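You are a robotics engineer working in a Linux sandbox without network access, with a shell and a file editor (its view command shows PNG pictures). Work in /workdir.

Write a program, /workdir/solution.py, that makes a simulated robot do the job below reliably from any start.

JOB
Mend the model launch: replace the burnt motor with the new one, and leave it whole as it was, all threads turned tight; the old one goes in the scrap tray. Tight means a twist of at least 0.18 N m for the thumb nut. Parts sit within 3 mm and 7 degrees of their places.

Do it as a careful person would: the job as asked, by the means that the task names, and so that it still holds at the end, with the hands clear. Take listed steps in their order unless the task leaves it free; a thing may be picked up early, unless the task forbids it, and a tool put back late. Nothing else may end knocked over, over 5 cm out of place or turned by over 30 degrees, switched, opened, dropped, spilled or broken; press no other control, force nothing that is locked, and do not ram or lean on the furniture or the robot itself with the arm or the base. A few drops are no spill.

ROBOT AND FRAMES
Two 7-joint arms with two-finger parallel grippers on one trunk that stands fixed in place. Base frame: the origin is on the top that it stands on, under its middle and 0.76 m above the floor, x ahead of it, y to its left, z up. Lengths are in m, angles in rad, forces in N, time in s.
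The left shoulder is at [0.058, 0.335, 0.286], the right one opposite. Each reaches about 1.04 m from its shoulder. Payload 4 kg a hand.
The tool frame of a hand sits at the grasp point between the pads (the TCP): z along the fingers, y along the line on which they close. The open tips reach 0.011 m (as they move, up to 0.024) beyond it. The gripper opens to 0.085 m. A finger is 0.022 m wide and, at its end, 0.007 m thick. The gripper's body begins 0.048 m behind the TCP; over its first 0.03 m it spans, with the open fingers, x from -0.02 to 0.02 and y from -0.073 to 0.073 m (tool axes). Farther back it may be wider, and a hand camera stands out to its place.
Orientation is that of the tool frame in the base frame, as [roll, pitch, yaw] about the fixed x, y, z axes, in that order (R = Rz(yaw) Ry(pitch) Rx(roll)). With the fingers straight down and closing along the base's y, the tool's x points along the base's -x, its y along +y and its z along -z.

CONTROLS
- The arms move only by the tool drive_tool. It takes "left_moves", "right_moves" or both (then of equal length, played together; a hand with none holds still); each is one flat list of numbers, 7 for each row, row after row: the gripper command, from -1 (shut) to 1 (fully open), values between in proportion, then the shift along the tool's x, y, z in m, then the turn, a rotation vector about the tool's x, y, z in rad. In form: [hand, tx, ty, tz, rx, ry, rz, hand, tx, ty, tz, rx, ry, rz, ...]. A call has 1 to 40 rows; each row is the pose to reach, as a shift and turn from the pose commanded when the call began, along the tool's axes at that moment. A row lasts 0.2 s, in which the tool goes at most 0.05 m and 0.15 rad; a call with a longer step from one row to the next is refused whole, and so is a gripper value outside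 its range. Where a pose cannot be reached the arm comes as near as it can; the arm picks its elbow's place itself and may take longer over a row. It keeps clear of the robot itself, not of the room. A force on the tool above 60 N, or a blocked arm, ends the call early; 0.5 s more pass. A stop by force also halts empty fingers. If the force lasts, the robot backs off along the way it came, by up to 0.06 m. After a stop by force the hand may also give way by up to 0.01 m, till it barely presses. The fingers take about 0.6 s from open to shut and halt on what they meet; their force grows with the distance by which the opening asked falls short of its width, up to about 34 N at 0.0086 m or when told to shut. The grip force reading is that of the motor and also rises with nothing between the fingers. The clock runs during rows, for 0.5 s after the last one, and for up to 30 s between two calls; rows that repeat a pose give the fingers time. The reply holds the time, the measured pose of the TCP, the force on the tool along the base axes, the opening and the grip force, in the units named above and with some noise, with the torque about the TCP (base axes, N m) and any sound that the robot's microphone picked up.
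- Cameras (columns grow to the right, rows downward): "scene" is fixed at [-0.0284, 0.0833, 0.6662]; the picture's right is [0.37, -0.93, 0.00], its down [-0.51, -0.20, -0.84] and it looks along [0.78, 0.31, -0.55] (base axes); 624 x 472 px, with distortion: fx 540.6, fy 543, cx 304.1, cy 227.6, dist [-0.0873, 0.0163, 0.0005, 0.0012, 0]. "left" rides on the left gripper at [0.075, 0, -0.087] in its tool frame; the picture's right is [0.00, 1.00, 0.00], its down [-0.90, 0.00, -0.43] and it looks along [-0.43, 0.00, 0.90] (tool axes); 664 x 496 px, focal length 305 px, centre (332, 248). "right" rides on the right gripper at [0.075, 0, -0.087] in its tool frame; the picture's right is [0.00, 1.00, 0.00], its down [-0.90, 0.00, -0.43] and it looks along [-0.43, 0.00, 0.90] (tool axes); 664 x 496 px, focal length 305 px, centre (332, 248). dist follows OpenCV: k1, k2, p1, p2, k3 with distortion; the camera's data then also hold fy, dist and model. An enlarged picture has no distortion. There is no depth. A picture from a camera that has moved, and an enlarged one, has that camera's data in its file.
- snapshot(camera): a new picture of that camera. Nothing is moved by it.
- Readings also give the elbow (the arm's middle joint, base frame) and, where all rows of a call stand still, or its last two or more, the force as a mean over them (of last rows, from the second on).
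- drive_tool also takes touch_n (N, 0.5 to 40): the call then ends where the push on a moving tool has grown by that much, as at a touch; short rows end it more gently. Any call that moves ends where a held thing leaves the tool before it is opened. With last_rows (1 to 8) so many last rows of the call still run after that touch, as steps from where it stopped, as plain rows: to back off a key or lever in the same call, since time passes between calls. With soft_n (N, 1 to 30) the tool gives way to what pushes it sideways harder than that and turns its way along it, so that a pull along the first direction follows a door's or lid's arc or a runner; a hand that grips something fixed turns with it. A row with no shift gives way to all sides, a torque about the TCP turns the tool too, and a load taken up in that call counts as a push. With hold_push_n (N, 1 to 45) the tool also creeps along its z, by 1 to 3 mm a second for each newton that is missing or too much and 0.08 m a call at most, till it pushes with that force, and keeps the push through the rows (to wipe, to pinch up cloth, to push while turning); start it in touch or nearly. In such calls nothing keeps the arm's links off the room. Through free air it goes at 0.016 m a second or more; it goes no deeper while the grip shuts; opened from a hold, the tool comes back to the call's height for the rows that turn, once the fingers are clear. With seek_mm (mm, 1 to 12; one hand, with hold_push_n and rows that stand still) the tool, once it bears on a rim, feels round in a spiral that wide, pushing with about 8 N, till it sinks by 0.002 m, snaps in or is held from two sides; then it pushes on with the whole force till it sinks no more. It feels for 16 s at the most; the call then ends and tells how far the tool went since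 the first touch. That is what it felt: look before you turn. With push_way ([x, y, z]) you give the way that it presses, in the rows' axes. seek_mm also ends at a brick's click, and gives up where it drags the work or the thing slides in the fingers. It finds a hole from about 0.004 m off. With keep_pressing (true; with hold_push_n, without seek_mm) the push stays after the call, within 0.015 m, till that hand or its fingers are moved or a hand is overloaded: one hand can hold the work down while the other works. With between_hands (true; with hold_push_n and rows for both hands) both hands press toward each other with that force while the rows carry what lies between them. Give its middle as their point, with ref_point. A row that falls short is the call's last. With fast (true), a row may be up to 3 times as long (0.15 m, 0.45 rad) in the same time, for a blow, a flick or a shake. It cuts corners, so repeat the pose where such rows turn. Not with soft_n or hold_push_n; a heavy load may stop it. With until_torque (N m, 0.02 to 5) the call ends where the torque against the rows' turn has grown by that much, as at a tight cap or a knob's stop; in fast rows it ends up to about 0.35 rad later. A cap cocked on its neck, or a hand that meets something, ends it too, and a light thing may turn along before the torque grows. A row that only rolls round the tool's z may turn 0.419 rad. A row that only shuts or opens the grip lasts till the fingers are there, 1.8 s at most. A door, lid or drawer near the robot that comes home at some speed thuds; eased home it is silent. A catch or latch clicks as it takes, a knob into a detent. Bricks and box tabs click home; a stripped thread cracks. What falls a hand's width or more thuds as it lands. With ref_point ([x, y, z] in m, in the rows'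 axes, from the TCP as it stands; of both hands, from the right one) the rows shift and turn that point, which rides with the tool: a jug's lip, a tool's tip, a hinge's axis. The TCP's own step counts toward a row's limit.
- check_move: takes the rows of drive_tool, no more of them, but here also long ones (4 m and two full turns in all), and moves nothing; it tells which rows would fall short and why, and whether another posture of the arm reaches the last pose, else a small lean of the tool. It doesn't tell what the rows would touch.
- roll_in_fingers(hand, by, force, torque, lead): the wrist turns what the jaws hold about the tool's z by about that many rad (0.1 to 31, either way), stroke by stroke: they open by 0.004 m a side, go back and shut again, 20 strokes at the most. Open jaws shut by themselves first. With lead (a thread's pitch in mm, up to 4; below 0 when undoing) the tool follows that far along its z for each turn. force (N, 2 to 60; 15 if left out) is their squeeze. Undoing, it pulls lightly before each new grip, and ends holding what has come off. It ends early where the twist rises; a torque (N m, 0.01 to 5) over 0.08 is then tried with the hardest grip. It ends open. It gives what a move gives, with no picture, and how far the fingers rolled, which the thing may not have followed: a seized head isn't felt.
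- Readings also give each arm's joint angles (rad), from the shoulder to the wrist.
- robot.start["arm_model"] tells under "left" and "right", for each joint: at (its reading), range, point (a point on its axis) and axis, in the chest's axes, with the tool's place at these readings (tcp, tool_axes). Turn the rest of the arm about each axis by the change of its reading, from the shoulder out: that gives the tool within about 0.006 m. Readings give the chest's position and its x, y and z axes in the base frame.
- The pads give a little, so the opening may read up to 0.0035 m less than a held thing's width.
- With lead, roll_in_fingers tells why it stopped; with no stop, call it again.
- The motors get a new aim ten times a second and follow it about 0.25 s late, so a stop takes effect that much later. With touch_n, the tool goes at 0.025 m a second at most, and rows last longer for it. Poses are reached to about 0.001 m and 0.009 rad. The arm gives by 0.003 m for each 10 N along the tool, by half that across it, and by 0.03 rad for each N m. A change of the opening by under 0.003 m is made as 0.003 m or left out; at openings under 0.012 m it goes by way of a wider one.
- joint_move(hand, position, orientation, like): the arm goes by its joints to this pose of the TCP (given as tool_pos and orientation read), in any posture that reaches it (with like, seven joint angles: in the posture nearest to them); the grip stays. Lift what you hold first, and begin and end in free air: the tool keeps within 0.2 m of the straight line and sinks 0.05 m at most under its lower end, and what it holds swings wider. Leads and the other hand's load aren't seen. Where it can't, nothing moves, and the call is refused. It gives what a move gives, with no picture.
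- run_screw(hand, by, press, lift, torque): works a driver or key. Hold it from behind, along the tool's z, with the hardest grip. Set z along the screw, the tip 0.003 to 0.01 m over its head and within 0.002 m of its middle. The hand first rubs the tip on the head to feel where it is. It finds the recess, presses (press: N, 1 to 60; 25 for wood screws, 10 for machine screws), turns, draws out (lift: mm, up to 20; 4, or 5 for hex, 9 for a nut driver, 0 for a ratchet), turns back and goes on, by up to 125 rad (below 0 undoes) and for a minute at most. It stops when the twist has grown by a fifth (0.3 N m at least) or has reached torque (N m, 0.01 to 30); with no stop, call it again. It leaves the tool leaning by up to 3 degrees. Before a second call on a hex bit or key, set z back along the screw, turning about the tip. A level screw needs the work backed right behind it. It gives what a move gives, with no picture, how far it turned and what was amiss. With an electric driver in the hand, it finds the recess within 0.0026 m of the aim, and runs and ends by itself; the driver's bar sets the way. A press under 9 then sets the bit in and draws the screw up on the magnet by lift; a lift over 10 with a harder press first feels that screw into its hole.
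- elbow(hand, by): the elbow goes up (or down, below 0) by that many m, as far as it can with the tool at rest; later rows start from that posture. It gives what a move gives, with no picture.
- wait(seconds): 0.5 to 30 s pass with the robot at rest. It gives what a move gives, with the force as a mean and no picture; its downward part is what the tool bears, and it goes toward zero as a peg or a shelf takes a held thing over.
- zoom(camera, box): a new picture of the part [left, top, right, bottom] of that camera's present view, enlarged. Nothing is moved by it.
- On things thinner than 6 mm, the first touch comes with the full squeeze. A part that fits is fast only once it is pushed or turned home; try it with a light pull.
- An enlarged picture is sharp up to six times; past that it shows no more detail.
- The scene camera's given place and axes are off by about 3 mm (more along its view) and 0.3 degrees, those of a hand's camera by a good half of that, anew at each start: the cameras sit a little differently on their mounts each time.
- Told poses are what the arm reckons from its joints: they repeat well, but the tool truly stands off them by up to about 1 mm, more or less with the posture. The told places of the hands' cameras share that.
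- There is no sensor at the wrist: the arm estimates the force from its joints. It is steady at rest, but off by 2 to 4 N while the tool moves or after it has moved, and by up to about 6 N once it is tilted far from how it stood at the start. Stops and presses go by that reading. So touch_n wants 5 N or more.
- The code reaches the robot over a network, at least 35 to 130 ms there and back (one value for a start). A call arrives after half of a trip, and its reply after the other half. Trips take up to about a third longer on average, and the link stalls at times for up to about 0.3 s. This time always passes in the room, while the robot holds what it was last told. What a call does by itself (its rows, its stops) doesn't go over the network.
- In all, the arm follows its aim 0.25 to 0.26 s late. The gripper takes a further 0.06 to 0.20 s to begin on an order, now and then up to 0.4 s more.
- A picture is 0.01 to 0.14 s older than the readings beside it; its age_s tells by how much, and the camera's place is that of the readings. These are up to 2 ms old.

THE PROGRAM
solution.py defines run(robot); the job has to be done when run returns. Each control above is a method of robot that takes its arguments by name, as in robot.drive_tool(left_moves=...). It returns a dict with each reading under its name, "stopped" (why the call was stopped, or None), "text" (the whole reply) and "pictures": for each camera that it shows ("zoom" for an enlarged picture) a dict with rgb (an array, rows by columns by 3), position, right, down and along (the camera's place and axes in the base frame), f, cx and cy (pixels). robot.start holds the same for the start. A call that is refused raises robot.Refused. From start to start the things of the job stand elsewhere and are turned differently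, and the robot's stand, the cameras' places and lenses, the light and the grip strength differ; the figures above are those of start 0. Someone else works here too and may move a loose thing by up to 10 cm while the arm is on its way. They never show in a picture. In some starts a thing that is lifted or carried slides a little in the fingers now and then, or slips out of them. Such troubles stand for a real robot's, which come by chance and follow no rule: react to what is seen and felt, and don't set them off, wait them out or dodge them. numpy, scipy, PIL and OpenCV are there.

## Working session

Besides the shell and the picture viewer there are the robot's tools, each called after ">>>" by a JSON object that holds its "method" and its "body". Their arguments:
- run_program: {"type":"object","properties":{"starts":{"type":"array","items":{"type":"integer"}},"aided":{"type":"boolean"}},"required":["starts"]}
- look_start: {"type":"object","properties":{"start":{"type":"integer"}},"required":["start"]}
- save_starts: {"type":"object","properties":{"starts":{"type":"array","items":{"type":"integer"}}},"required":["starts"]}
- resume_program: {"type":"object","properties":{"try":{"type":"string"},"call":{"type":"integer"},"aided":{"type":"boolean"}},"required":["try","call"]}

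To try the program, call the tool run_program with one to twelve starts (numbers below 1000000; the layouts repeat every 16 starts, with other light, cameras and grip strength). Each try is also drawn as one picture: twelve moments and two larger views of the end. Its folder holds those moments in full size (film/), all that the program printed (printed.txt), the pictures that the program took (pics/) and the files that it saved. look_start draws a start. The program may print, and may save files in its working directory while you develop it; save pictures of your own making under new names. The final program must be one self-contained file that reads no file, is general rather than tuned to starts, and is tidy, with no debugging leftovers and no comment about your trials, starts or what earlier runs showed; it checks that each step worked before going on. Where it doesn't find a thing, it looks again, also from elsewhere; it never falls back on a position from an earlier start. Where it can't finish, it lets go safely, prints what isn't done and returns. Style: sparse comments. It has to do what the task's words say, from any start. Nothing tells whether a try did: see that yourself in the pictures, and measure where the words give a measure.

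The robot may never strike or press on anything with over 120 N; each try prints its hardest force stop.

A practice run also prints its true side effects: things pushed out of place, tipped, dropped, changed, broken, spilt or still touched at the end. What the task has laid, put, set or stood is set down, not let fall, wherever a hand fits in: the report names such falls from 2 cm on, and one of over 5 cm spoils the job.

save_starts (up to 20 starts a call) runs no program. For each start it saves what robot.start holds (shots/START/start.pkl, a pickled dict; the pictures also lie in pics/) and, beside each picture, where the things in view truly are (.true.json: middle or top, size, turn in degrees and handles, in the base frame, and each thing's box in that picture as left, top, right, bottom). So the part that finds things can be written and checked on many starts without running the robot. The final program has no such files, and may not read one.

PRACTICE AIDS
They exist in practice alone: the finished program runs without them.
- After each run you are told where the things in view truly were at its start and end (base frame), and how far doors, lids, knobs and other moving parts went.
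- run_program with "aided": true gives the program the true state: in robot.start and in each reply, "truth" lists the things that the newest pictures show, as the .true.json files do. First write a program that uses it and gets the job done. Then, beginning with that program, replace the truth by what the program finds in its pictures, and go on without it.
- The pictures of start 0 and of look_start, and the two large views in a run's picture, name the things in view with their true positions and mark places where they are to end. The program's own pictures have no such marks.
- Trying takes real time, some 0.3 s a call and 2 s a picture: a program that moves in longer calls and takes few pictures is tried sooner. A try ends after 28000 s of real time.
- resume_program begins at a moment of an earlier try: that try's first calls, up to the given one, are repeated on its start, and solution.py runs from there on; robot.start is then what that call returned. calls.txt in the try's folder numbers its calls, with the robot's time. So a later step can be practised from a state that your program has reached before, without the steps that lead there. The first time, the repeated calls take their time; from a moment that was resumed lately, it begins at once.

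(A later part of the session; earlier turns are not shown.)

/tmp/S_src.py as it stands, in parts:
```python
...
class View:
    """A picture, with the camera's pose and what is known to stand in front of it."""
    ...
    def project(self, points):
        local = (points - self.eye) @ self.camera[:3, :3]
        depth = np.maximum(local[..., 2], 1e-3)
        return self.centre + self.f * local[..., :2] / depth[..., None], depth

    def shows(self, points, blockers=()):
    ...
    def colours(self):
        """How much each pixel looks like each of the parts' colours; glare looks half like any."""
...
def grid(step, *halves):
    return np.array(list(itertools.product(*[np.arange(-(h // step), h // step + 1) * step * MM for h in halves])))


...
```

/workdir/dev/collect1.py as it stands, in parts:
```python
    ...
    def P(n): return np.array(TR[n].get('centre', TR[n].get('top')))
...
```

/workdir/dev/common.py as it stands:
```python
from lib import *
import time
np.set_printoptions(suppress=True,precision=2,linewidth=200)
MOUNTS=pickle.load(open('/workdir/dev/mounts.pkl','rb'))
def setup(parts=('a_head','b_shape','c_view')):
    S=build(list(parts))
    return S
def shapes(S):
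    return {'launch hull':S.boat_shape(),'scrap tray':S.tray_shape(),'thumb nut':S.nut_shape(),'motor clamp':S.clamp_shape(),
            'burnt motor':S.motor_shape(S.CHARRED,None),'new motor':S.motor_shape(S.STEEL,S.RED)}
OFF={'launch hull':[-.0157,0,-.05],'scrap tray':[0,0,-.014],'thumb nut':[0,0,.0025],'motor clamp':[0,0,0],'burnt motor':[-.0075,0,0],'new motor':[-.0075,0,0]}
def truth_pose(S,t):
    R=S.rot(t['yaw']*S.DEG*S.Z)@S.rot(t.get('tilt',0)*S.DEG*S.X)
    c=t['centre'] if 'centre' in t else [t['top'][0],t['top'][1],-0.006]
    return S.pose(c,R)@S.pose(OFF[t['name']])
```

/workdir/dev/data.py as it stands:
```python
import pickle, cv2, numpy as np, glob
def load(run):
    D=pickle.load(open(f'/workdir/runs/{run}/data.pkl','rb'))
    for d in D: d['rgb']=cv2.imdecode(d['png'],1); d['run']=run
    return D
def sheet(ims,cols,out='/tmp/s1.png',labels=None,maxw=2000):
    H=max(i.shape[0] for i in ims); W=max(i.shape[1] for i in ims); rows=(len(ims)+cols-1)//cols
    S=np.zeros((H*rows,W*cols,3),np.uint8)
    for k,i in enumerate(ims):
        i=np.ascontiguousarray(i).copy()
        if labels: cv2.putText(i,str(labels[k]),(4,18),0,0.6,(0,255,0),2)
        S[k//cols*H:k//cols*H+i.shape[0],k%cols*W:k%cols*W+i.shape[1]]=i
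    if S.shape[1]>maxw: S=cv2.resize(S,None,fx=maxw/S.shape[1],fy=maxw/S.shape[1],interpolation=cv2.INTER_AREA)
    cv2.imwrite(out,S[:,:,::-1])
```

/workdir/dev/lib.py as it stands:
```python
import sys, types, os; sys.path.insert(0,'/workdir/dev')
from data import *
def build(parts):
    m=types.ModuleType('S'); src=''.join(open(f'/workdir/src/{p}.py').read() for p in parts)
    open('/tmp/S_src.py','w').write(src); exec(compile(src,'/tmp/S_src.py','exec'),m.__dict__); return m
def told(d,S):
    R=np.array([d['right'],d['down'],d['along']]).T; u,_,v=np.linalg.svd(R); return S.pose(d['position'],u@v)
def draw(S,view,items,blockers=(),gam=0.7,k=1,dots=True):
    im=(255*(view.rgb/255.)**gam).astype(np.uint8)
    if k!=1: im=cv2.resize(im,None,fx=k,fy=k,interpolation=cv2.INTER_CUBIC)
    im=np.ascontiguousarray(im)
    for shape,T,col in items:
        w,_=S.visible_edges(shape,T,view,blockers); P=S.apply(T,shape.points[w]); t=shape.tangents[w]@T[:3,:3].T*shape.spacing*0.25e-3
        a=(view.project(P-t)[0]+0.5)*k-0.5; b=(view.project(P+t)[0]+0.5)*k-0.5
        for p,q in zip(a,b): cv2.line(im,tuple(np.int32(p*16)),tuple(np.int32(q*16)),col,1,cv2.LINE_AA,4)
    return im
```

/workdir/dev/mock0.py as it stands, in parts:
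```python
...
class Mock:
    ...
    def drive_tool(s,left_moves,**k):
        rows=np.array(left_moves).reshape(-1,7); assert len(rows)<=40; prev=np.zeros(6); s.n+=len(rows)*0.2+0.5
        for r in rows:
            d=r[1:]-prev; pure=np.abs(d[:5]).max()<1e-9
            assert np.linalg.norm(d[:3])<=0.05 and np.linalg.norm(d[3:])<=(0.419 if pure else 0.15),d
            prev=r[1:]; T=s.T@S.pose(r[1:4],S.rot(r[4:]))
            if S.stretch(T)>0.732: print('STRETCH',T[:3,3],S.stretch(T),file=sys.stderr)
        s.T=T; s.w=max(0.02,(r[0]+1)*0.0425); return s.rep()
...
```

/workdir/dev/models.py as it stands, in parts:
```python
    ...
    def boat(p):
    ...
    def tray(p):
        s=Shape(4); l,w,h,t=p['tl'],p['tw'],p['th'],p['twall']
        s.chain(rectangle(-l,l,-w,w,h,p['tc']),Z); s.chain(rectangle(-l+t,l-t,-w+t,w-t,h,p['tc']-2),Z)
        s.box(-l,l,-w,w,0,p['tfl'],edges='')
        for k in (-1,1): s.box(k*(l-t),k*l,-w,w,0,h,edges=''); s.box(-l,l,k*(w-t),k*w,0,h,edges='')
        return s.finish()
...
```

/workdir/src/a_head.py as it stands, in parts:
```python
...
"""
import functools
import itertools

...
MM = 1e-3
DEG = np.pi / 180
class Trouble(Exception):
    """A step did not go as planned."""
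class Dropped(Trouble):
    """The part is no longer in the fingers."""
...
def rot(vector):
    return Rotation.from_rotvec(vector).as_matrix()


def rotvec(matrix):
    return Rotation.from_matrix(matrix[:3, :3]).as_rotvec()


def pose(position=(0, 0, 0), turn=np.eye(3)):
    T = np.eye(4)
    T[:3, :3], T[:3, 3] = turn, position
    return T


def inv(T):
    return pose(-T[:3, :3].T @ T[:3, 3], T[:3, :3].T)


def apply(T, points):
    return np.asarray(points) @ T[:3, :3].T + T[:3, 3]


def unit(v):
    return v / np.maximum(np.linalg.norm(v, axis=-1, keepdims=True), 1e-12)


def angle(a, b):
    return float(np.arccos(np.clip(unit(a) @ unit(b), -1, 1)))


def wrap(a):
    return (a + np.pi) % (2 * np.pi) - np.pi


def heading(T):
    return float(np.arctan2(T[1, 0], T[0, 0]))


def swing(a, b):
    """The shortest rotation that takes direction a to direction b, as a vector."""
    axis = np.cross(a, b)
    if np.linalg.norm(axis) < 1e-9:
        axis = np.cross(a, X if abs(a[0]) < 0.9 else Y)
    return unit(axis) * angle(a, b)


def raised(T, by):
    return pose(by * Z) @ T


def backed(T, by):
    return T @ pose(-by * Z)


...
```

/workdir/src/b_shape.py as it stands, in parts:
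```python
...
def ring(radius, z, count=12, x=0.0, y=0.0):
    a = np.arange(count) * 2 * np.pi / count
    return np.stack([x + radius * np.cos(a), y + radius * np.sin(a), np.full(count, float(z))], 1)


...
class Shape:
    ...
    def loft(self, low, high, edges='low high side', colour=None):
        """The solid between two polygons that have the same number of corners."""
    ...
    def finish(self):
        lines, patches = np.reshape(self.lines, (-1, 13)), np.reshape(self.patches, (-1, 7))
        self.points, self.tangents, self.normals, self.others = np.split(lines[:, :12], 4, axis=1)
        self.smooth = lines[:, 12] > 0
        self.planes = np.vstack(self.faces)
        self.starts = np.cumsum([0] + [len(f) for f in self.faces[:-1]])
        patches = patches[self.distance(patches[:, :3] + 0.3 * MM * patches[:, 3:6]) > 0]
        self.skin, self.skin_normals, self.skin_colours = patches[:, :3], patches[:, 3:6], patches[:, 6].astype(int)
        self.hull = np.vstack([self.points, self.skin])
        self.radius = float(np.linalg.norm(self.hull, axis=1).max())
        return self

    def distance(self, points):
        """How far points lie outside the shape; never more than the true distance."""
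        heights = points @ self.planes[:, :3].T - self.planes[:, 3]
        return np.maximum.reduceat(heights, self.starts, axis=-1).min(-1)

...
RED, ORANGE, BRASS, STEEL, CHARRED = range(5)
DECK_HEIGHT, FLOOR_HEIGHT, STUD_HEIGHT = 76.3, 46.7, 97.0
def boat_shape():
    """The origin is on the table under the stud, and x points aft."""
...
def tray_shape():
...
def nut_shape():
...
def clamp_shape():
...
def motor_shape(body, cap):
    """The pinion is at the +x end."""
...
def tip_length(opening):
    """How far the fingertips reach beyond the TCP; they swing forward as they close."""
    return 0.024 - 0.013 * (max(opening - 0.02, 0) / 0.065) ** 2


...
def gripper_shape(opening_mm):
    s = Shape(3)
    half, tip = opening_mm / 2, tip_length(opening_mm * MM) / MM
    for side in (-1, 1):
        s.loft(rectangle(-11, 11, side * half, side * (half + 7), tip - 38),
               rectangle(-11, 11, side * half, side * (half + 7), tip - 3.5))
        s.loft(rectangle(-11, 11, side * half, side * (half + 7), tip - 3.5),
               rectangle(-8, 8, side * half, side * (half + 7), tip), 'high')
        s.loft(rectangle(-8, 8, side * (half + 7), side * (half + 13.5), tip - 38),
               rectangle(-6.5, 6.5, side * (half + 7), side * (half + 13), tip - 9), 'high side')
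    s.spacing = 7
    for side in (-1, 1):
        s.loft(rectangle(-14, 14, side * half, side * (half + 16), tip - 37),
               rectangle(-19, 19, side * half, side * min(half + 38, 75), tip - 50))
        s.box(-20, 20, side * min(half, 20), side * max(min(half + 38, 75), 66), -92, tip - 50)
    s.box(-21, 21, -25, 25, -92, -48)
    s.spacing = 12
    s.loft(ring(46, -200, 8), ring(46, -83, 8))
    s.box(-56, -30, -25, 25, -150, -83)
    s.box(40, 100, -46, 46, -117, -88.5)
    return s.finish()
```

```bash
cd /workdir && cat > src/d_hand.py <<'E'

# ---------------------------------------------------------------- the arm

SHOULDER = np.array([0.058, 0.335, 0.286])
UPPER_ARM, FOREARM, WRIST_TO_TCP = 0.421, 0.314, 0.31
WRIST_REACH = 0.722
FULL_OPENING = 0.085
DOWN = np.diag([1.0, -1.0, -1.0])


def tool_pose(position, yaw, lean=(0, 0, 0)):
    """Fingers down with the camera on the side given by yaw, then leant by a level rotation vector."""
    return pose(position, rot(lean) @ rot(yaw * Z) @ DOWN)


def told_pose(reply, side):
    return pose(reply[side + '_tool_pos'], Rotation.from_euler('xyz', reply[side + '_orientation']).as_matrix())


def bearing(position):
    return float(np.arctan2(position[1] - SHOULDER[1], position[0] - SHOULDER[0]))


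def lean_of(T):
    return angle(-Z, T[:3, 2])


def to_wrist(T):
    return T[:3, 3] - WRIST_TO_TCP * T[:3, 2] - SHOULDER


def wrist_angles(T):
    """How far the wrist is bent and twisted when the elbow is up."""
    line = to_wrist(T)
    length = np.linalg.norm(line)
    dip = np.arccos(np.clip((FOREARM ** 2 + length ** 2 - UPPER_ARM ** 2) / (2 * FOREARM * length), -1, 1))
    x, y, z = (np.cos(dip) * line / length + np.sin(dip) * unit(np.cross(np.cross(Z, line), line))) @ T[:3, :3]
    return np.arccos(np.clip(z, -1, 1)), np.arctan2(y, x)


def reachable(T):
    if np.linalg.norm(to_wrist(T)) > WRIST_REACH:
        return False
    bend, twist = wrist_angles(T)
    return 20 * DEG < bend < 110 * DEG and abs(twist) < 155 * DEG


def within_reach(T, pivot=None):
    """The pose, leant outward about the pivot by as little as the arm needs."""
    pivot = T[:3, 3] if pivot is None else pivot
    notch = pose(pivot, rot(rot(bearing(pivot) * Z) @ -Y * DEG)) @ pose(-pivot)
    for _ in range(60):
        if np.linalg.norm(to_wrist(T)) <= WRIST_REACH:
            break
        T = notch @ T
    return T


def between(start, goal, step):
    """Poses a row apart from start to goal, twisting the way round that the wrist allows."""
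    lean, final_lean = swing(-Z, start[:3, 2]), swing(-Z, goal[:3, 2])
    yaw = heading(rot(-lean) @ start[:3, :3])
    spin = wrist_angles(goal)[1] - wrist_angles(start)[1]
    spin += wrap(heading(rot(-final_lean) @ goal[:3, :3]) - yaw - spin)
    shift, tip = goal[:3, 3] - start[:3, 3], final_lean - lean
    count = int(max(np.linalg.norm(shift) / step, abs(spin) / 0.14 + np.linalg.norm(tip) / 0.1)) + 1
    return [tool_pose(start[:3, 3] + s * shift, yaw + s * spin, lean + s * tip)
            for s in np.arange(1, count + 1) / count]


class Hand:
    def __init__(self, robot):
        self.robot = robot
        self.read(robot.start)
        self.aim = self.pose
        self.opening = FULL_OPENING

    def read(self, reply):
        self.pose = told_pose(reply, 'left')
        self.width = reply['left_gripper_width']
        return reply

    def drive(self, steps, **options):
        """Runs rows of (shift, turn) from the present aim. True if a touch or a torque ended them."""
        grip = 2 * self.opening / FULL_OPENING - 1
        rows = [float(v) for shift, turn in steps for v in (grip, *shift, *turn)]
        reply = self.read(self.robot.drive_tool(left_moves=rows, **options))
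        self.aim = self.aim @ pose(steps[-1][0], rot(steps[-1][1]))
        stopped = reply['stopped'] or ('out of reach' in reply['text'] and 'the pose is out of reach')
        if not stopped:
            return False
        self.aim = self.pose
        if 'left the tool' in stopped:
            raise Dropped('the part slipped out of the fingers')
        if 'asked' not in stopped:
            raise Trouble(stopped)
        return True

    def follow(self, path, **options):
        while path:
            steps = []
            for T in inv(self.aim) @ np.array(path[:40]):
                steps.append((T[:3, 3], rotvec(T)))
                if np.linalg.norm(steps[-1][1]) > 2.7:
                    break
            if self.drive(steps, **options):
                return True
            path = path[len(steps):]
        return False

    def line(self, goal, step, **options):
        return self.follow(between(self.aim, goal, step), **options)

    def settle(self, goal, tolerance=2 * MM):
        """Takes out what the tool misses a pose in free air by."""
        for _ in range(4):
            self.aim = self.pose
            miss = inv(goal) @ self.pose
            if np.linalg.norm(miss[:3, 3]) + 0.05 * np.linalg.norm(rotvec(miss)) < tolerance:
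                return
            self.line(goal, 0.02)
        if np.linalg.norm(miss[:3, 3]) > 3 * MM:
            raise Trouble('the arm does not reach its aim')

    def set_opening(self, opening):
        self.opening = float(np.clip(opening, 0, FULL_OPENING))
        self.drive([(np.zeros(3), np.zeros(3))])

    def spin(self, by, **options):
        count = int(abs(by) / 0.415) + 1
        return self.drive([(np.zeros(3), by * i / count * Z) for i in range(1, count + 1)], **options)

E
cat > src/e_bench.py <<'E'

# ---------------------------------------------------------------- the things

TABLE_HEIGHT = -0.02
TRAY_FLOOR = 4 * MM


def turns(yaws, pitches=(0,), rolls=(0,)):
    return [rot(a * DEG * Z) @ rot(b * DEG * Y) @ rot(c * DEG * X) for a in yaws for b in pitches for c in rolls]


@dataclasses.dataclass(eq=False)
class Thing:
    name: str
    shape: Shape
    turns: list              # how it may lie, for a search
    mark: int = None         # the colour that gives it away
    grips: list = ()         # (cost, closing axis, middle, width)
    rests: list = ()         # (grips it then takes to fit it, the side that is up)
    seat: np.ndarray = None  # its place in the boat
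    twins: list = ()         # turns that leave it the same
    nose: tuple = (1, 0, 0)  # best points aft when it lies on the table
    lift: float = 0          # how far above its seat it is free
    pose: np.ndarray = None


def thumb_nut():
    flats = [rot(a * DEG * Z) @ X for a in range(15, 360, 30)]
    return Thing('thumb nut', nut_shape(), turns([0], [0, 180]) + turns(range(0, 360, 20), np.arange(1, 8) * 22.5),
                 BRASS, grips=[(0, axis, (0, 0, 0), 26.3) for axis in flats[:6]] + [(2, Z, (0, 0, -2.5), 16)],
                 rests=[(1, Z), (3, -Z)] + [(2, up) for up in flats], seat=pose((0, 0, 97.6 * MM)),
                 twins=turns(range(0, 360, 30)), nose=(0, 0, -1), lift=16 * MM)


def motor_clamp():
    grips = [(cost + abs(x) / 16, axis, (x, 0, 0), width)
             for cost, axis, width in ((0, Y, 20.2), (1, Z, 9.9)) for x in (0, -12, 12, -24, 24)]
    return Thing('motor clamp', clamp_shape(), turns(range(0, 180, 10), range(-24, 25, 12), range(0, 180, 30)),
                 ORANGE, grips=grips + [(2, X, (0, 0, 0), 80.2)], rests=[(1, Z), (1, -Z), (2, Y), (2, -Y)],
                 seat=pose((5 * MM, 0, 82 * MM)), twins=turns([0], [0], [0, 180]), lift=26 * MM)


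def motor(name, body, cap, mark):
    across = [(abs(a) / 30, rot(a * DEG * X) @ Y, 30) for a in range(-36, 37, 12)] + [(0.5, Z, 23)]
    grips = [(cost + abs(x) / 8, axis, (x, 0, 0), width) for cost, axis, width in across for x in (0, -8, 8)]
    return Thing(name, motor_shape(body, cap),
                 turns(range(0, 360, 15), (-20, 0, 20), range(0, 180, 45)) + turns(range(0, 180, 20), [-90]),
                 mark, grips=grips + [(2, X, (7.2, 0, 0), 56)], rests=[(1, Z), (1, -Z), (2, Y), (2, -Y), (2, X)],
                 seat=pose((35.85 * MM, 0, 65.5 * MM)), twins=turns([0], [0], [0, 180]), lift=20 * MM)


def gripper(opening):
    return gripper_shape(int(round(opening / MM)))


def opening_for(width):
    return min(width + 9 * MM, FULL_OPENING)


def cheapest(options, examine, limit):
    """Examines (cost, option) pairs, cheapest first; examine gives what one costs on top, and what comes of it."""
    best = np.inf, None
    for cost, option in sorted(options, key=lambda pair: pair[0])[:limit]:
        if cost >= best[0]:
            break
        extra, result = examine(option, best[0] - cost)
        if cost + extra < best[0]:
            best = cost + extra, result
    return best


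def squeeze_cost(gap):
    """What it costs to bring the fingers this near to something; a little less than none may be nudged aside."""
    return np.interp(gap / MM, (-4.1, -4, -0.5, 0.5, 1.2, 4), (1e9, 40, 12, 2, 0.4, 0))


class Bench:
    """What is known of the things and the table, and the plans that follow from it."""

    def __init__(self, other_hand):
        self.boat = Thing('launch', boat_shape(), turns(range(0, 360, 5)))
        self.tray = Thing('scrap tray', tray_shape(), turns(range(0, 180, 10)), RED)
        self.nut, self.clamp = thumb_nut(), motor_clamp()
        self.old, self.new = motor('burnt motor', CHARRED, None, CHARRED), motor('new motor', STEEL, RED, RED)
        self.parts = [self.nut, self.clamp, self.old, self.new]
        self.other_hand = gripper(FULL_OPENING), other_hand
        self.table = TABLE_HEIGHT
        self.cells = self.room = None
        self.chance = np.random.default_rng(0)

    def others(self, *skipped):
        return [(t.shape, t.pose) for t in (self.boat, self.tray, *self.parts)
                if t.pose is not None and t not in skipped]

    def seat(self, part):
        return self.boat.pose @ part.seat

    def aboard(self, part):
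        x, y, z = apply(inv(self.boat.pose), part.pose[:3, 3]) / MM
        return -175 < x < 206 and abs(y) < 62 and z > FLOOR_HEIGHT

    def seated(self, part, leeway=0.0):
        """Whether a part lies in its seat, or up to the leeway above it."""
        miss = inv(self.seat(part)) @ part.pose
        tilt = angle(miss[:3, 2], Z)
        if part is not self.nut:
            tilt = min(np.linalg.norm(rotvec(miss[:3, :3] @ twin)) for twin in part.twins)
        return np.hypot(*miss[:2, 3]) < 2 * MM and -2 * MM < miss[2, 3] < 1.5 * MM + leeway and tilt < 5 * DEG

    def in_tray(self, part):
        x, y, z = apply(inv(self.tray.pose), part.pose[:3, 3]) / MM
        return abs(x) < 45 and abs(y) < 30 and z < 20 and abs(part.pose[2, 0]) < 0.15

    def move_boat(self, T):
        for part in self.parts:
            if part.pose is not None and self.aboard(part):
                part.pose = T @ inv(self.boat.pose) @ part.pose
        self.boat.pose = T

    def gaps(self, points, others):
        """How far each point is from the nearest of the others, up to 4 cm."""
        gaps = np.full(len(points), 0.04)
        for shape, T in others:
            local = apply(inv(T), points)
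            near = (np.abs(local - shape.middle) < shape.half + 0.04).all(1)
            gaps[near] = np.minimum(gaps[near], shape.distance(local[near]))
        return gaps

    def gap(self, shape, T, *skipped):
        """How near a shape comes to the things, the other hand and the leaflet that leans back behind the boat."""
        points = apply(T, shape.hull)
        others = self.others(*skipped) + [self.other_hand]
        gaps = [self.gaps(points, others).min()]
        gaps += [self.gaps(apply(U, other.hull), [(shape, T)]).min() for other, U in others]
        if self.boat.pose is not None:
            far_side = apply(self.boat.pose, self.boat.shape.points)[:, 1].max() + 0.04
            gaps.append((far_side + 0.6 * (points[:, 2] - self.table) - points[:, 1]).min())
        return min(gaps)

    def height(self, shape, T):
        return (shape.hull @ T[2, :3]).min() + T[2, 3] - self.table

    def hand_gap(self, opening, T, *skipped):
        return min(self.gap(gripper(opening), T, *skipped), self.height(gripper(opening), T) + 2 * MM)

    def map_table(self, views):
        """Notes how much bare table lies round each spot; what is under the known things counts as bare."""
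        self.cells = self.boat.pose[:3, 3] + grid(5, 350, 350, 0)
        seen = np.array([view.shows(self.cells, self.others()) for view in views])
        plain = np.array([view.read(view.colours[STEEL], self.cells) > 0.4 for view in views])
        covered = np.minimum(*[self.gaps(self.cells + z * Z, self.others()) for z in (0.005, 0.07)]) < 0.012
        bare = (covered | seen.any(0) & (plain | ~seen).all(0)).astype(np.uint8).reshape(141, 141)
        self.room = cv2.distanceTransform(np.pad(bare, 1), cv2.DIST_L2, 5)[1:-1, 1:-1].ravel() * 5 * MM

    def spots(self, part, near):
        """Bare spots on the boat's near side, with their cost: roomy, close by and easy to reach is best."""
        free = np.minimum(*[self.gaps(self.cells + z * Z, self.others(part)) for z in (0.005, 0.07)])
        aside = -apply(inv(self.boat.pose), self.cells)[:, 1]
        cost = (12 * np.linalg.norm((self.cells - near)[:, :2], axis=1) + 60 * (0.04 - free)
                + 50 * np.maximum(0.065 - self.room, 0) + 40 * np.maximum(0.125 - aside, 0)
                + 25 * np.maximum(np.linalg.norm((self.cells - SHOULDER)[:, :2], axis=1) - 0.7, 0))
        cost[(self.room < 0.035) | (free < 0.016) | (aside < 0.08)] = np.inf
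        spots = []
        while len(spots) < 30 and np.isfinite(cost.min()):
            spots.append((cost.min(), self.cells[cost.argmin()]))
            cost[np.linalg.norm(self.cells - spots[-1][1], axis=1) < 0.014] = np.inf
        return spots

    def resting_places(self, thing, views, centre, radius):
        """Where within the radius a thing may lie, judged by what could bear it and by its colour."""
        others = self.others(thing)
        places = np.r_[centre[:2], self.table]
        if thing is self.tray:
            return places + grid(4, radius / MM, radius / MM, 0)
        places = places + 0.053 * Z + grid(4, radius / MM, radius / MM, 48)
        gaps = np.minimum(self.gaps(places, others), places[:, 2] - self.table)
        places = places[(gaps > 3 * MM) & (gaps < 22 * MM)]
        total = count = 0
        for view in views:
            scale = view.f * MM / view.project(places.mean(0))[1]
            layer = cv2.GaussianBlur(view.colours[thing.mark], (0, 0), 3 * scale)
            if thing is self.new:
                layer = cv2.dilate(layer, np.ones((int(36 * scale),) * 2))
                layer *= cv2.GaussianBlur(view.colours[STEEL], (0, 0), 3 * scale)
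            shown = view.shows(places)
            total, count = total + shown * view.read(layer, places), count + shown
        return places[np.argsort(-total / np.maximum(count, 2))[:1500]]

    def route(self, start, goal, load, margin, step):
        """A way to the goal that rises no higher over the things than the load needs; load is (shape, offset)s."""
        path = [start] + between(start, goal, 0.012)
        lifts = np.zeros(len(path))
        for i, T in enumerate(path):
            while lifts[i] < 0.2:
                U = within_reach(raised(T, lifts[i]))
                gap = min(min(self.gap(shape, U @ G), self.height(shape, U @ G)) for shape, G in load)
                if gap >= margin:
                    break
                lifts[i] += max(margin - gap, 4 * MM)
        lifts = np.minimum(np.maximum.accumulate(lifts), np.maximum.accumulate(lifts[::-1])[::-1])
        lifts = sliding_window_view(np.pad(lifts, 1), 3).max(1)
        corners = [start] + [within_reach(raised(T, lift)) for T, lift in zip(path, lifts)] + [goal]
        rows = [start]
        for a, b, c in zip(corners, corners[1:], corners[2:] + [None]):
            if c is None or len(between(rows[-1], c, step)) > 1:
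                rows += between(rows[-1], b, step)
        return rows[1:]

    def grasps(self, part):
        """Ways to take a part where it lies, as (cost, tool pose, width)."""
        for cost, axis, middle, width in part.grips:
            closing, middle, width = part.pose[:3, :3] @ axis, apply(part.pose, np.multiply(middle, MM)), width * MM
            for side, pitch in itertools.product((1, -1), (0, 5, -5, 10, -10, 17, -17, 25, -25, 35, -35, 45, -45)):
                along = rot(closing * pitch * DEG) @ unit(closing[2] * closing - Z)
                T = pose(middle, np.c_[np.cross(side * closing, along), side * closing, along])
                T = backed(T, tip_length(width) - 7 * MM)
                if lean_of(T) > 50 * DEG or not reachable(T):
                    continue
                low = max(1.5 * MM - self.height(gripper(width), T), 1.5 * MM - self.height(gripper(opening_for(width)), T), 0)
                for rise in np.arange(low, 9 * MM, 2 * MM):
                    depth = 7 * MM + rise * along[2]
                    if depth > 0.9 * MM:
                        yield (cost + (lean_of(T) / (30 * DEG)) ** 2 + np.interp(depth / MM, (1, 3, 7), (3, 0.5, 0)),
                               raised(T, rise), width)

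    def fittings(self, part, grip):
        """Tool poses that put a part in its seat from this grip, with their cost."""
        tools = [self.seat(part) @ pose(turn=twin) @ inv(grip) for twin in part.twins]
        return [(2 * lean_of(T) + 0.2 * abs(wrist_angles(T)[1]), T) for T in tools
                if abs(grip[1, 2]) < 0.25 and abs(grip[1, 0]) < (2 if part is self.nut else 0.25)
                and lean_of(T) < 20 * DEG and reachable(T) and reachable(raised(T, part.lift))]

    def restings(self, part, grip, goal):
        """The sides that a part can be set down on from this grip, with their cost; it may topple the last bit."""
        back = -grip[2, :3]
        options = []
        for steps, up in part.rests:
            lean = angle(up, back)
            topple = np.clip(lean - 36 * DEG, 0, 14 * DEG)
            if lean - topple < 50 * DEG:
                up = rot(unit(np.cross(up, back)) * topple) @ up
                cost = {'seat': 12, 'tray': 1, 'table': 2}[goal] * steps + 2 * lean ** 2 + 6 * topple
                options.append((cost, rot(swing(up, Z))))
        return options

    def placing(self, part, grip, width, goal, near):
        """The best place for a held part on its way to the goal: (cost, (tool pose, 'seat', 'tray' or 'table'))."""
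        opening = opening_for(width)

        def examine_seat(T, _):
            gap = self.hand_gap(opening, T, part)
            return squeeze_cost(gap) if gap > -0.3 * MM else np.inf, (T, 'seat')

        def examine_spot(option, allowance):
            turn, spot, kind = option
            T = pose(spot + 0.012 * Z, turn) @ inv(grip)
            leant = raised(within_reach(raised(T, 0.03), spot + 0.042 * Z), -0.03)
            topple = angle(T[:3, 2], leant[:3, 2])
            if topple > 28 * DEG or not reachable(leant) or 6 * topple > allowance:
                return np.inf, None
            floor = spot[2] - self.table
            T = raised(leant, floor - self.height(part.shape, leant @ grip))
            fall = max(floor + 1 * MM - self.height(gripper(opening), T), 0)
            T = raised(T, fall)
            gap = min(self.gap(gripper(opening), T, part), self.gap(part.shape, raised(T @ grip, 6 * MM), part))
            crowding = np.interp(gap / MM, (0, 3, 20), (30, 3, 0)) if kind == 'table' else squeeze_cost(gap)
            return 6 * topple + 300 * fall + crowding if gap > 0 and fall < 0.01 else np.inf, (T, kind)

        if goal == 'seat':
            best = cheapest(self.fittings(part, grip), examine_seat, 12)
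            if best[1]:
                return best
        spots = [(cost, spot, 'table') for cost, spot in self.spots(part, near)]
        if goal == 'tray':
            spots = [(cost + 12, spot, kind) for cost, spot, kind in spots]
            spots.append((0, self.tray.pose[:3, 3] + TRAY_FLOOR * Z, 'tray'))
        options = []
        for (cost, rest), yaw in itertools.product(self.restings(part, grip, goal), range(0, 360, 15)):
            turn = rot((heading(self.boat.pose) + yaw * DEG) * Z) @ rest
            nose = turn @ part.nose
            cost += 0.3 * abs(wrist_angles(pose(near, turn) @ inv(grip))[1])
            cost += (np.hypot(*nose[:2]) - nose @ self.boat.pose[:3, 0]) ** 2 * (goal != 'tray')
            options += [(cost + extra, (turn, spot, kind)) for extra, spot, kind in spots]
        return cheapest(options, examine_spot, 300)

    def plan(self, part, goal, tries):
        """The best grasp for taking a part toward its goal: (tool pose, width). Later tries vary the choice."""
        options, placings = [], {}
        near = part.pose[:3, 3]
        spot_cost = min([cost for cost, _ in self.spots(part, near)], default=0)
        for cost, T, width in self.grasps(part):
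            grip = inv(T) @ part.pose
            onward = [c + spot_cost * (goal != 'tray') for c, _ in self.restings(part, grip, goal)]
            onward += [c for c, _ in self.fittings(part, grip)] if goal == 'seat' else []
            if onward:
                options.append((cost + min(onward) + self.chance.uniform(0, tries), (T, width, min(onward))))

        def examine(option, allowance):
            T, width, onward = option
            extra = 0
            for back in (0, 0.008, 0.02, 0.04):
                extra = max(extra, squeeze_cost(self.hand_gap(opening_for(width), backed(T, back))))
                if extra > min(allowance, 50):
                    return np.inf, None
            if len(placings) > 20:
                return np.inf, None
            placings[id(option)] = self.placing(part, inv(T) @ part.pose, width, goal, near)[0]
            return extra + max(placings[id(option)] - onward, 0), (T, width)

        best = cheapest(options, examine, 2000)[1]
        if best is None:
            raise Trouble(f'the fingers find no room at the {part.name}')
        return best

E
python3 - <<'E'
p='/workdir/src/a_head.py'; s=open(p).read()
s=s.replace("import functools\n","import dataclasses\nimport functools\n"); open(p,'w').write(s)
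p='/workdir/src/b_shape.py'; s=open(p).read()
s=s.replace("""        self.radius = float(np.linalg.norm(self.hull, axis=1).max())
""","""        self.middle, self.half = (self.hull.max(0) + self.hull.min(0)) / 2, np.ptp(self.hull, axis=0) / 2
        self.radius = float(np.linalg.norm(self.hull, axis=1).max())
""")
s=s.replace("s.loft(ring(46, -200, 8), ring(46, -83, 8))","s.loft(ring(48, -350, 8), ring(48, -83, 8))")
open(p,'w').write(s)
p='/workdir/dev/lib.py'; s=open(p).read()
s=s.replace("m=types.ModuleType('S');","m=types.ModuleType('S'); sys.modules['S']=m;")
open(p,'w').write(s)
E
cat > dev/t_plan.py <<'E'
from common import *
import glob
S=setup(('a_head','b_shape','c_view','d_hand','e_bench')); DEG=S.DEG
RES={}
for f in glob.glob('/tmp/res*.pkl'): RES.update(pickle.load(open(f,'rb')))
def bench(s):
    D=load(f'014_start{s}'); m=MOUNTS[s]; d=D[0]; b=S.Bench(S.tool_pose([.375,.05,.26],np.pi))
    N={'launch hull':b.boat,'scrap tray':b.tray,'thumb nut':b.nut,'motor clamp':b.clamp,'burnt motor':b.old,'new motor':b.new}
    for n,t in d['truth'].items():
        if n in N: N[n].pose=truth_pose(S,t)
    for p in b.parts[:3]: p.pose=b.seat(p)
    v=S.View(d,d['tool']@m); pts=S.apply(b.boat.pose,S.grid(5,120,130,0)); pts=pts[v.shows(pts,b.others())]; c=v.read(v.rgb,pts)+1.; white=np.median(c/c[:,1:2],0)
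    b.map_table([S.View(d,d['tool']@m,[(S.gripper(.085),d['tool'])],white)])
    return b,N,D
def do(b,part,goal,out):
    for k in range(5):
        t0=time.time()
        try: T,w=b.plan(part,goal,0)
        except S.Trouble as e: out.append('NOGRASP'); return False
        G=S.inv(T)@part.pose; gap=min(b.hand_gap(S.opening_for(w),S.backed(T,x)) for x in (0,.008,.02,.04)); near=part.pose[:3,3]; part.pose=None
        c,(U,kind)=b.placing(part,G,w,goal,near); P=U@G
        out.append(f"[w{w*1e3:.0f} l{S.lean_of(T)/DEG:.0f} g{gap*1e3:.1f} d{(S.tip_length(w)-G[2,3])*1e3:.0f}>{kind} l{S.lean_of(U)/DEG:.0f}"+(f" {P[0,3]:.2f},{P[1,3]:.2f}" if kind=='table' else f" g{b.hand_gap(S.opening_for(w),U)*1e3:.1f}")+f" {time.time()-t0:.0f}s]")
        up=max((u for _,u in part.rests),key=lambda u:u@P[2,:3]); P=S.pose(P[:3,3],S.rot(S.swing(P[:3,:3]@up,S.Z))@P[:3,:3])
        if kind!='seat': P=S.raised(P,-b.height(part.shape,P)+0.004*(kind=='tray'))
        part.pose=P
        if kind==goal: return True
    return False
if __name__=='__main__':
  for s in [int(a) for a in sys.argv[2:]]:
    b,N,D=bench(s)
    if sys.argv[1]=='job':
        out=[]
        for part,goal in ((b.nut,'table'),(b.clamp,'table'),(b.old,'tray'),(b.new,'seat'),(b.clamp,'seat'),(b.nut,'seat')):
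            out.append(part.name.split()[0 if 'or' in part.name[-2:] else 1]); do(b,part,goal,out)
        print(s,*out,flush=True)
    else:
        home={n:t.pose for n,t in N.items()}
        for i,n in enumerate(list(N)[2:]):
            if (s,n) not in RES or s in (103,105) or (s,n) in ((102,'burnt motor'),(109,'thumb nut'),(109,'new motor')): continue
            for k,t in N.items(): t.pose=home[k]
            for p in b.parts[:i]: p.pose=None
            N[n].pose=RES[s,n]; out=[]; ab=b.aboard(N[n])
            if n in('thumb nut','motor clamp'):
                if ab: do(b,N[n],'table',out)
                b.nut.pose=b.nut.pose if n=='thumb nut' else None
            ok=do(b,N[n],'tray' if n=='burnt motor' else 'seat',out)
            print(s,n,'hull' if ab else 'table',*out,'' if ok else 'FAIL',flush=True)
E
cd dev; export OMP_NUM_THREADS=1 OPENBLAS_NUM_THREADS=1; (timeout 500 python3 t_plan.py job 100 101 102 103 104 105 > /tmp/o1.txt 2>&1 &  timeout 500 python3 t_plan.py job 106 107 108 109 110 111 > /tmp/o2.txt 2>&1; wait); cat /tmp/o1.txt /tmp/o2.txt
```

```text
100 nut [w26 l0 g4.2 d7>table l0 0.67,0.27 4s] clamp [w20 l0 g4.2 d3>table l0 0.58,0.28 13s] burnt [w30 l5 g1.5 d7>tray l5 g4.5 1s] new [w30 l5 g4.4 d7>seat l5 g1.5 1s] clamp [w20 l0 g3.7 d3>seat l0 g4.2 0s] nut [w26 l0 g4.4 d7>seat l0 g4.8 2s]
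101 nut [w26 l5 g4.4 d7>table l5 0.57,0.32 9s] clamp [w20 l5 g4.2 d3>table l5 0.55,0.38 38s] burnt [w30 l0 g1.2 d7>tray l0 g5.3 1s] new [w30 l0 g4.4 d7>seat l0 g1.2 0s] clamp [w20 l0 g3.7 d3>seat l0 g4.2 0s] nut [w26 l0 g4.4 d7>seat l0 g4.8 2s]
102 nut [w26 l5 g4.4 d7>table l5 0.55,0.29 13s] clamp [w20 l0 g4.2 d3>table l0 0.53,0.24 42s] burnt [w30 l0 g1.2 d7>tray l0 g5.3 1s] new [w30 l0 g4.4 d7>seat l0 g1.2 1s] clamp [w20 l0 g3.7 d3>seat l0 g4.2 0s] nut [w26 l0 g4.4 d7>seat l0 g4.8 2s]
103 nut [w26 l0 g4.2 d7>table l0 0.66,0.36 14s] clamp [w20 l5 g4.2 d3>table l5 0.58,0.36 24s] burnt [w30 l5 g1.5 d7>tray l5 g4.6 1s] new [w30 l5 g4.4 d7>seat l5 g1.5 1s] clamp [w20 l0 g3.7 d3>seat l0 g4.2 0s] nut [w26 l0 g4.4 d7>seat l0 g4.8 2s]
104 nut [w26 l0 g4.2 d7>table l0 0.62,0.35 19s] clamp [w20 l0 g4.2 d3>table l0 0.73,0.34 48s] burnt [w30 l10 g1.4 d5>tray l10 g5.8 1s] new [w30 l0 g4.4 d7>seat l0 g1.2 0s] clamp [w20 l0 g3.7 d3>seat l0 g4.2 0s] nut [w26 l0 g4.4 d7>seat l0 g4.8 1s]
105 nut [w26 l0 g4.4 d7>table l0 0.59,0.33 9s] clamp [w20 l0 g4.2 d3>table l0 0.59,0.26 27s] burnt [w30 l17 g1.5 d5>tray l17 g4.9 1s] new [w30 l0 g4.4 d7>seat l0 g1.2 0s] clamp [w20 l0 g3.7 d3>seat l0 g4.2 0s] nut [w26 l0 g4.4 d7>seat l0 g4.8 1s]
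106 nut [w26 l0 g4.2 d7>table l0 0.66,0.41 10s] clamp [w20 l0 g4.2 d3>table l0 0.58,0.42 22s] burnt [w30 l10 g1.4 d5>tray l10 g5.8 2s] new [w30 l0 g4.4 d7>seat l0 g1.2 1s] clamp [w20 l0 g3.7 d3>seat l0 g4.2 0s] nut [w26 l0 g4.4 d7>seat l0 g4.2 1s]
107 nut [w26 l0 g4.2 d7>table l0 0.71,0.36 10s] clamp [w20 l0 g4.2 d3>table l0 0.76,0.31 26s] burnt [w30 l0 g1.2 d7>tray l0 g5.3 1s] new [w56 l17 g4.7 d5>table l17 0.76,0.25 21s] [w30 l0 g4.4 d7>seat l0 g1.2 0s] clamp [w20 l0 g3.7 d3>seat l0 g4.2 0s] nut [w26 l0 g4.4 d7>seat l0 g4.8 2s]
108 nut [w26 l0 g4.2 d7>table l0 0.68,0.32 7s] clamp [w20 l0 g4.2 d3>table l0 0.74,0.29 22s] burnt [w30 l17 g1.5 d5>tray l22 g5.3 3s] new [w30 l0 g4.4 d7>seat l0 g1.2 1s] clamp [w20 l0 g3.7 d3>seat l0 g4.2 0s] nut [w26 l0 g4.4 d7>seat l0 g4.8 2s]
109 nut [w26 l5 g4.4 d7>table l5 0.66,0.26 23s] clamp [w20 l0 g4.2 d3>table l0 0.59,0.24 41s] burnt [w30 l5 g1.5 d7>tray l5 g4.5 1s] new [w30 l5 g4.4 d7>seat l5 g1.5 0s] clamp [w20 l0 g3.7 d3>seat l0 g4.2 0s] nut [w26 l0 g4.4 d7>seat l0 g4.8 1s]
110 nut [w26 l0 g4.2 d7>table l0 0.71,0.38 11s] clamp [w20 l0 g4.2 d3>table l0 0.62,0.37 21s] burnt [w30 l17 g1.5 d5>tray l22 g5.4 3s] new [w30 l0 g4.4 d7>seat l0 g1.2 1s] clamp [w20 l0 g3.7 d3>seat l0 g4.2 0s] nut [w26 l0 g4.4 d7>seat l0 g4.8 1s]
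111 nut [w26 l0 g4.2 d7>table l0 0.68,0.35 36s] clamp [w20 l0 g4.2 d3>table l0 0.57,0.39 47s] burnt [w30 l0 g1.2 d7>tray l0 g5.3 1s] new [w30 l0 g4.4 d7>seat l0 g1.2 1s] clamp [w20 l0 g3.7 d3>seat l0 g4.2 0s] nut [w26 l0 g4.4 d7>seat l0 g4.8 1s]
```

```bash
cd /workdir && python3 - <<'E'
p='/workdir/src/e_bench.py'; s=open(p).read()
s=s.replace("""        if cost >= best[0]:
            break""","""        if cost + 0.2 >= best[0]:
            break""")
s=s.replace("""            placings[id(option)] = self.placing(part, inv(T) @ part.pose, width, goal, near)[0]
            return extra + max(placings[id(option)] - onward, 0), (T, width)
""","""            placings.append(self.placing(part, inv(T) @ part.pose, width, goal, near)[0] - onward)
            return extra + max(placings[-1] - (0 if onward < spot_cost else 3), 0), (T, width)
""").replace("options, placings = [], {}","options, placings = [], []")
open(p,'w').write(s)
E
cd dev; export OMP_NUM_THREADS=1 OPENBLAS_NUM_THREADS=1; (timeout 560 python3 t_plan.py drop 100 101 102 104 106 > /tmp/o1.txt 2>&1 &  timeout 560 python3 t_plan.py drop 107 108 109 110 111 > /tmp/o2.txt 2>&1; wait); cat /tmp/o1.txt /tmp/o2.txt
```

```text
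100 thumb nut table [w26 l23 g-3.0 d3>table l25 0.66,0.26 2s] [w26 l0 g4.4 d7>seat l0 g4.8 1s] 
100 motor clamp table [w80 l0 g2.4 d4>table l0 0.57,0.31 1s] [w20 l0 g3.7 d3>seat l0 g4.2 0s] 
100 burnt motor table [w30 l24 g2.5 d3>tray l23 g2.0 1s] 
100 new motor hull [w30 l37 g-0.1 d2>seat l13 g2.4 1s] 
101 thumb nut table [w26 l45 g3.9 d2>table l36 0.56,0.31 2s] [w26 l45 g4.4 d7>table l36 0.56,0.30 1s] [w26 l0 g4.4 d7>seat l0 g4.8 1s] 
101 motor clamp table [w80 l45 g0.3 d6>table l36 0.55,0.29 2s] [w20 l0 g3.7 d3>seat l0 g4.2 0s] 
101 burnt motor hull [w56 l10 g2.9 d7>tray l2 g3.4 5s] 
101 new motor hull [w56 l33 g-1.1 d2>table l22 0.61,0.36 7s] [w56 l45 g4.7 d7>table l36 0.57,0.32 2s] [w30 l0 g4.4 d7>seat l0 g1.2 1s] 
102 thumb nut hull [w26 l10 g0.6 d1>table l12 0.55,0.29 11s] [w26 l45 g3.9 d2>table l36 0.53,0.23 1s] [w26 l0 g4.4 d7>table l0 0.54,0.25 1s] [w26 l45 g4.4 d7>table l36 0.53,0.24 1s] [w26 l0 g4.4 d7>seat l0 g4.8 1s] 
102 motor clamp hull [w10 l26 g-3.0 d7>table l3 0.56,0.30 3s] [w80 l45 g2.4 d6>table l36 0.54,0.27 2s] [w20 l0 g3.7 d3>seat l0 g4.2 0s] 
102 new motor table [w30 l5 g0.6 d4>table l6 0.64,0.29 1s] [w30 l0 g4.4 d7>seat l0 g1.2 0s] 
104 thumb nut hull [w26 l9 g-2.7 d5>table l22 0.61,0.36 7s] [w26 l45 g3.9 d2>table l36 0.61,0.37 1s] [w26 l0 g4.4 d7>table l0 0.62,0.35 2s] [w26 l45 g4.4 d7>table l36 0.62,0.35 1s] [w26 l0 g4.4 d7>seat l0 g4.8 1s] 
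104 motor clamp hull [w80 l22 g-2.2 d1>table l36 0.61,0.36 6s] [w20 l0 g2.3 d3>seat l0 g4.2 0s] 
104 burnt motor table [w30 l24 g-2.8 d1>tray l24 g1.5 1s] 
104 new motor hull [w30 l5 g2.7 d3>table l34 0.68,0.33 7s] [w30 l0 g4.4 d7>seat l0 g1.2 1s] 
106 thumb nut table [w26 l45 g3.9 d3>table l36 0.66,0.41 1s] [w26 l0 g4.4 d7>table l0 0.65,0.40 2s] [w26 l45 g4.4 d7>table l36 0.65,0.40 1s] [w26 l0 g4.4 d7>seat l0 g4.2 2s] 
106 motor clamp hull [w10 l10 g-2.8 d1>table l10 0.65,0.40 6s] [w80 l45 g2.4 d6>table l36 0.60,0.37 2s] [w20 l0 g3.7 d3>seat l0 g4.2 0s] 
106 burnt motor hull [w30 l34 g-1.8 d-1>tray l34 g1.0 9s] 
106 new motor hull [w23 l8 g1.2 d7>table l5 0.67,0.38 18s] [w23 l0 g4.5 d7>table l0 0.66,0.37 0s] [w56 l45 g4.7 d7>table l36 0.64,0.35 2s] [w30 l0 g4.4 d7>seat l0 g1.2 0s] 
107 thumb nut hull [w16 l16 g-2.1 d1>table l3 0.68,0.36 4s] [w26 l0 g4.4 d7>table l0 0.68,0.36 5s] [w26 l45 g4.4 d7>table l36 0.72,0.36 3s] [w26 l0 g4.4 d7>seat l0 g4.8 2s] 
107 motor clamp table [w80 l5 g2.4 d2>table l5 0.68,0.36 1s] [w20 l0 g3.7 d3>seat l0 g4.2 0s] 
107 burnt motor table [w56 l19 g4.7 d7>tray l14 g3.6 2s] 
108 thumb nut table [w26 l1 g4.4 d7>seat l1 g4.8 2s] 
108 motor clamp hull [w20 l0 g4.4 d7>table l0 0.69,0.30 2s] [w20 l0 g3.7 d3>seat l0 g4.2 0s] 
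108 burnt motor table [w30 l5 g1.0 d6>tray l20 g3.6 1s] 
109 motor clamp table [w20 l5 g-0.4 d-0>seat l5 g6.5 0s] 
109 burnt motor hull [w23 l25 g0.9 d3>tray l1 g11.9 1s] 
110 thumb nut table [w26 l0 g4.4 d7>seat l0 g4.8 1s] 
110 motor clamp table [w80 l5 g2.4 d3>table l6 0.71,0.38 1s] [w20 l0 g1.8 d3>seat l0 g3.9 0s] 
110 burnt motor table [w30 l13 g-2.0 d1>tray l22 g3.1 2s] 
110 new motor hull [w56 l25 g1.0 d5>table l21 0.66,0.35 20s] [w30 l0 g4.4 d7>seat l0 g1.2 1s] 
111 thumb nut hull [w26 l25 g1.5 d3>table l8 0.68,0.35 36s] [w26 l45 g0.9 d2>table l28 0.68,0.35 13s] [w26 l0 g2.8 d7>table l0 0.68,0.35 3s] [w26 l45 g2.9 d6>table l36 0.68,0.35 4s] [w26 l0 g4.4 d7>seat l0 g4.8 2s] 
111 motor clamp hull [w80 l16 g1.0 d1>table l16 0.69,0.30 40s] [w20 l0 g1.2 d3>seat l0 g6.5 0s] 
111 burnt motor table [w56 l0 g4.7 d7>tray l0 g4.0 1s] 
111 new motor hull [w30 l17 g0.5 d3>seat l5 g1.1 1s] 
```

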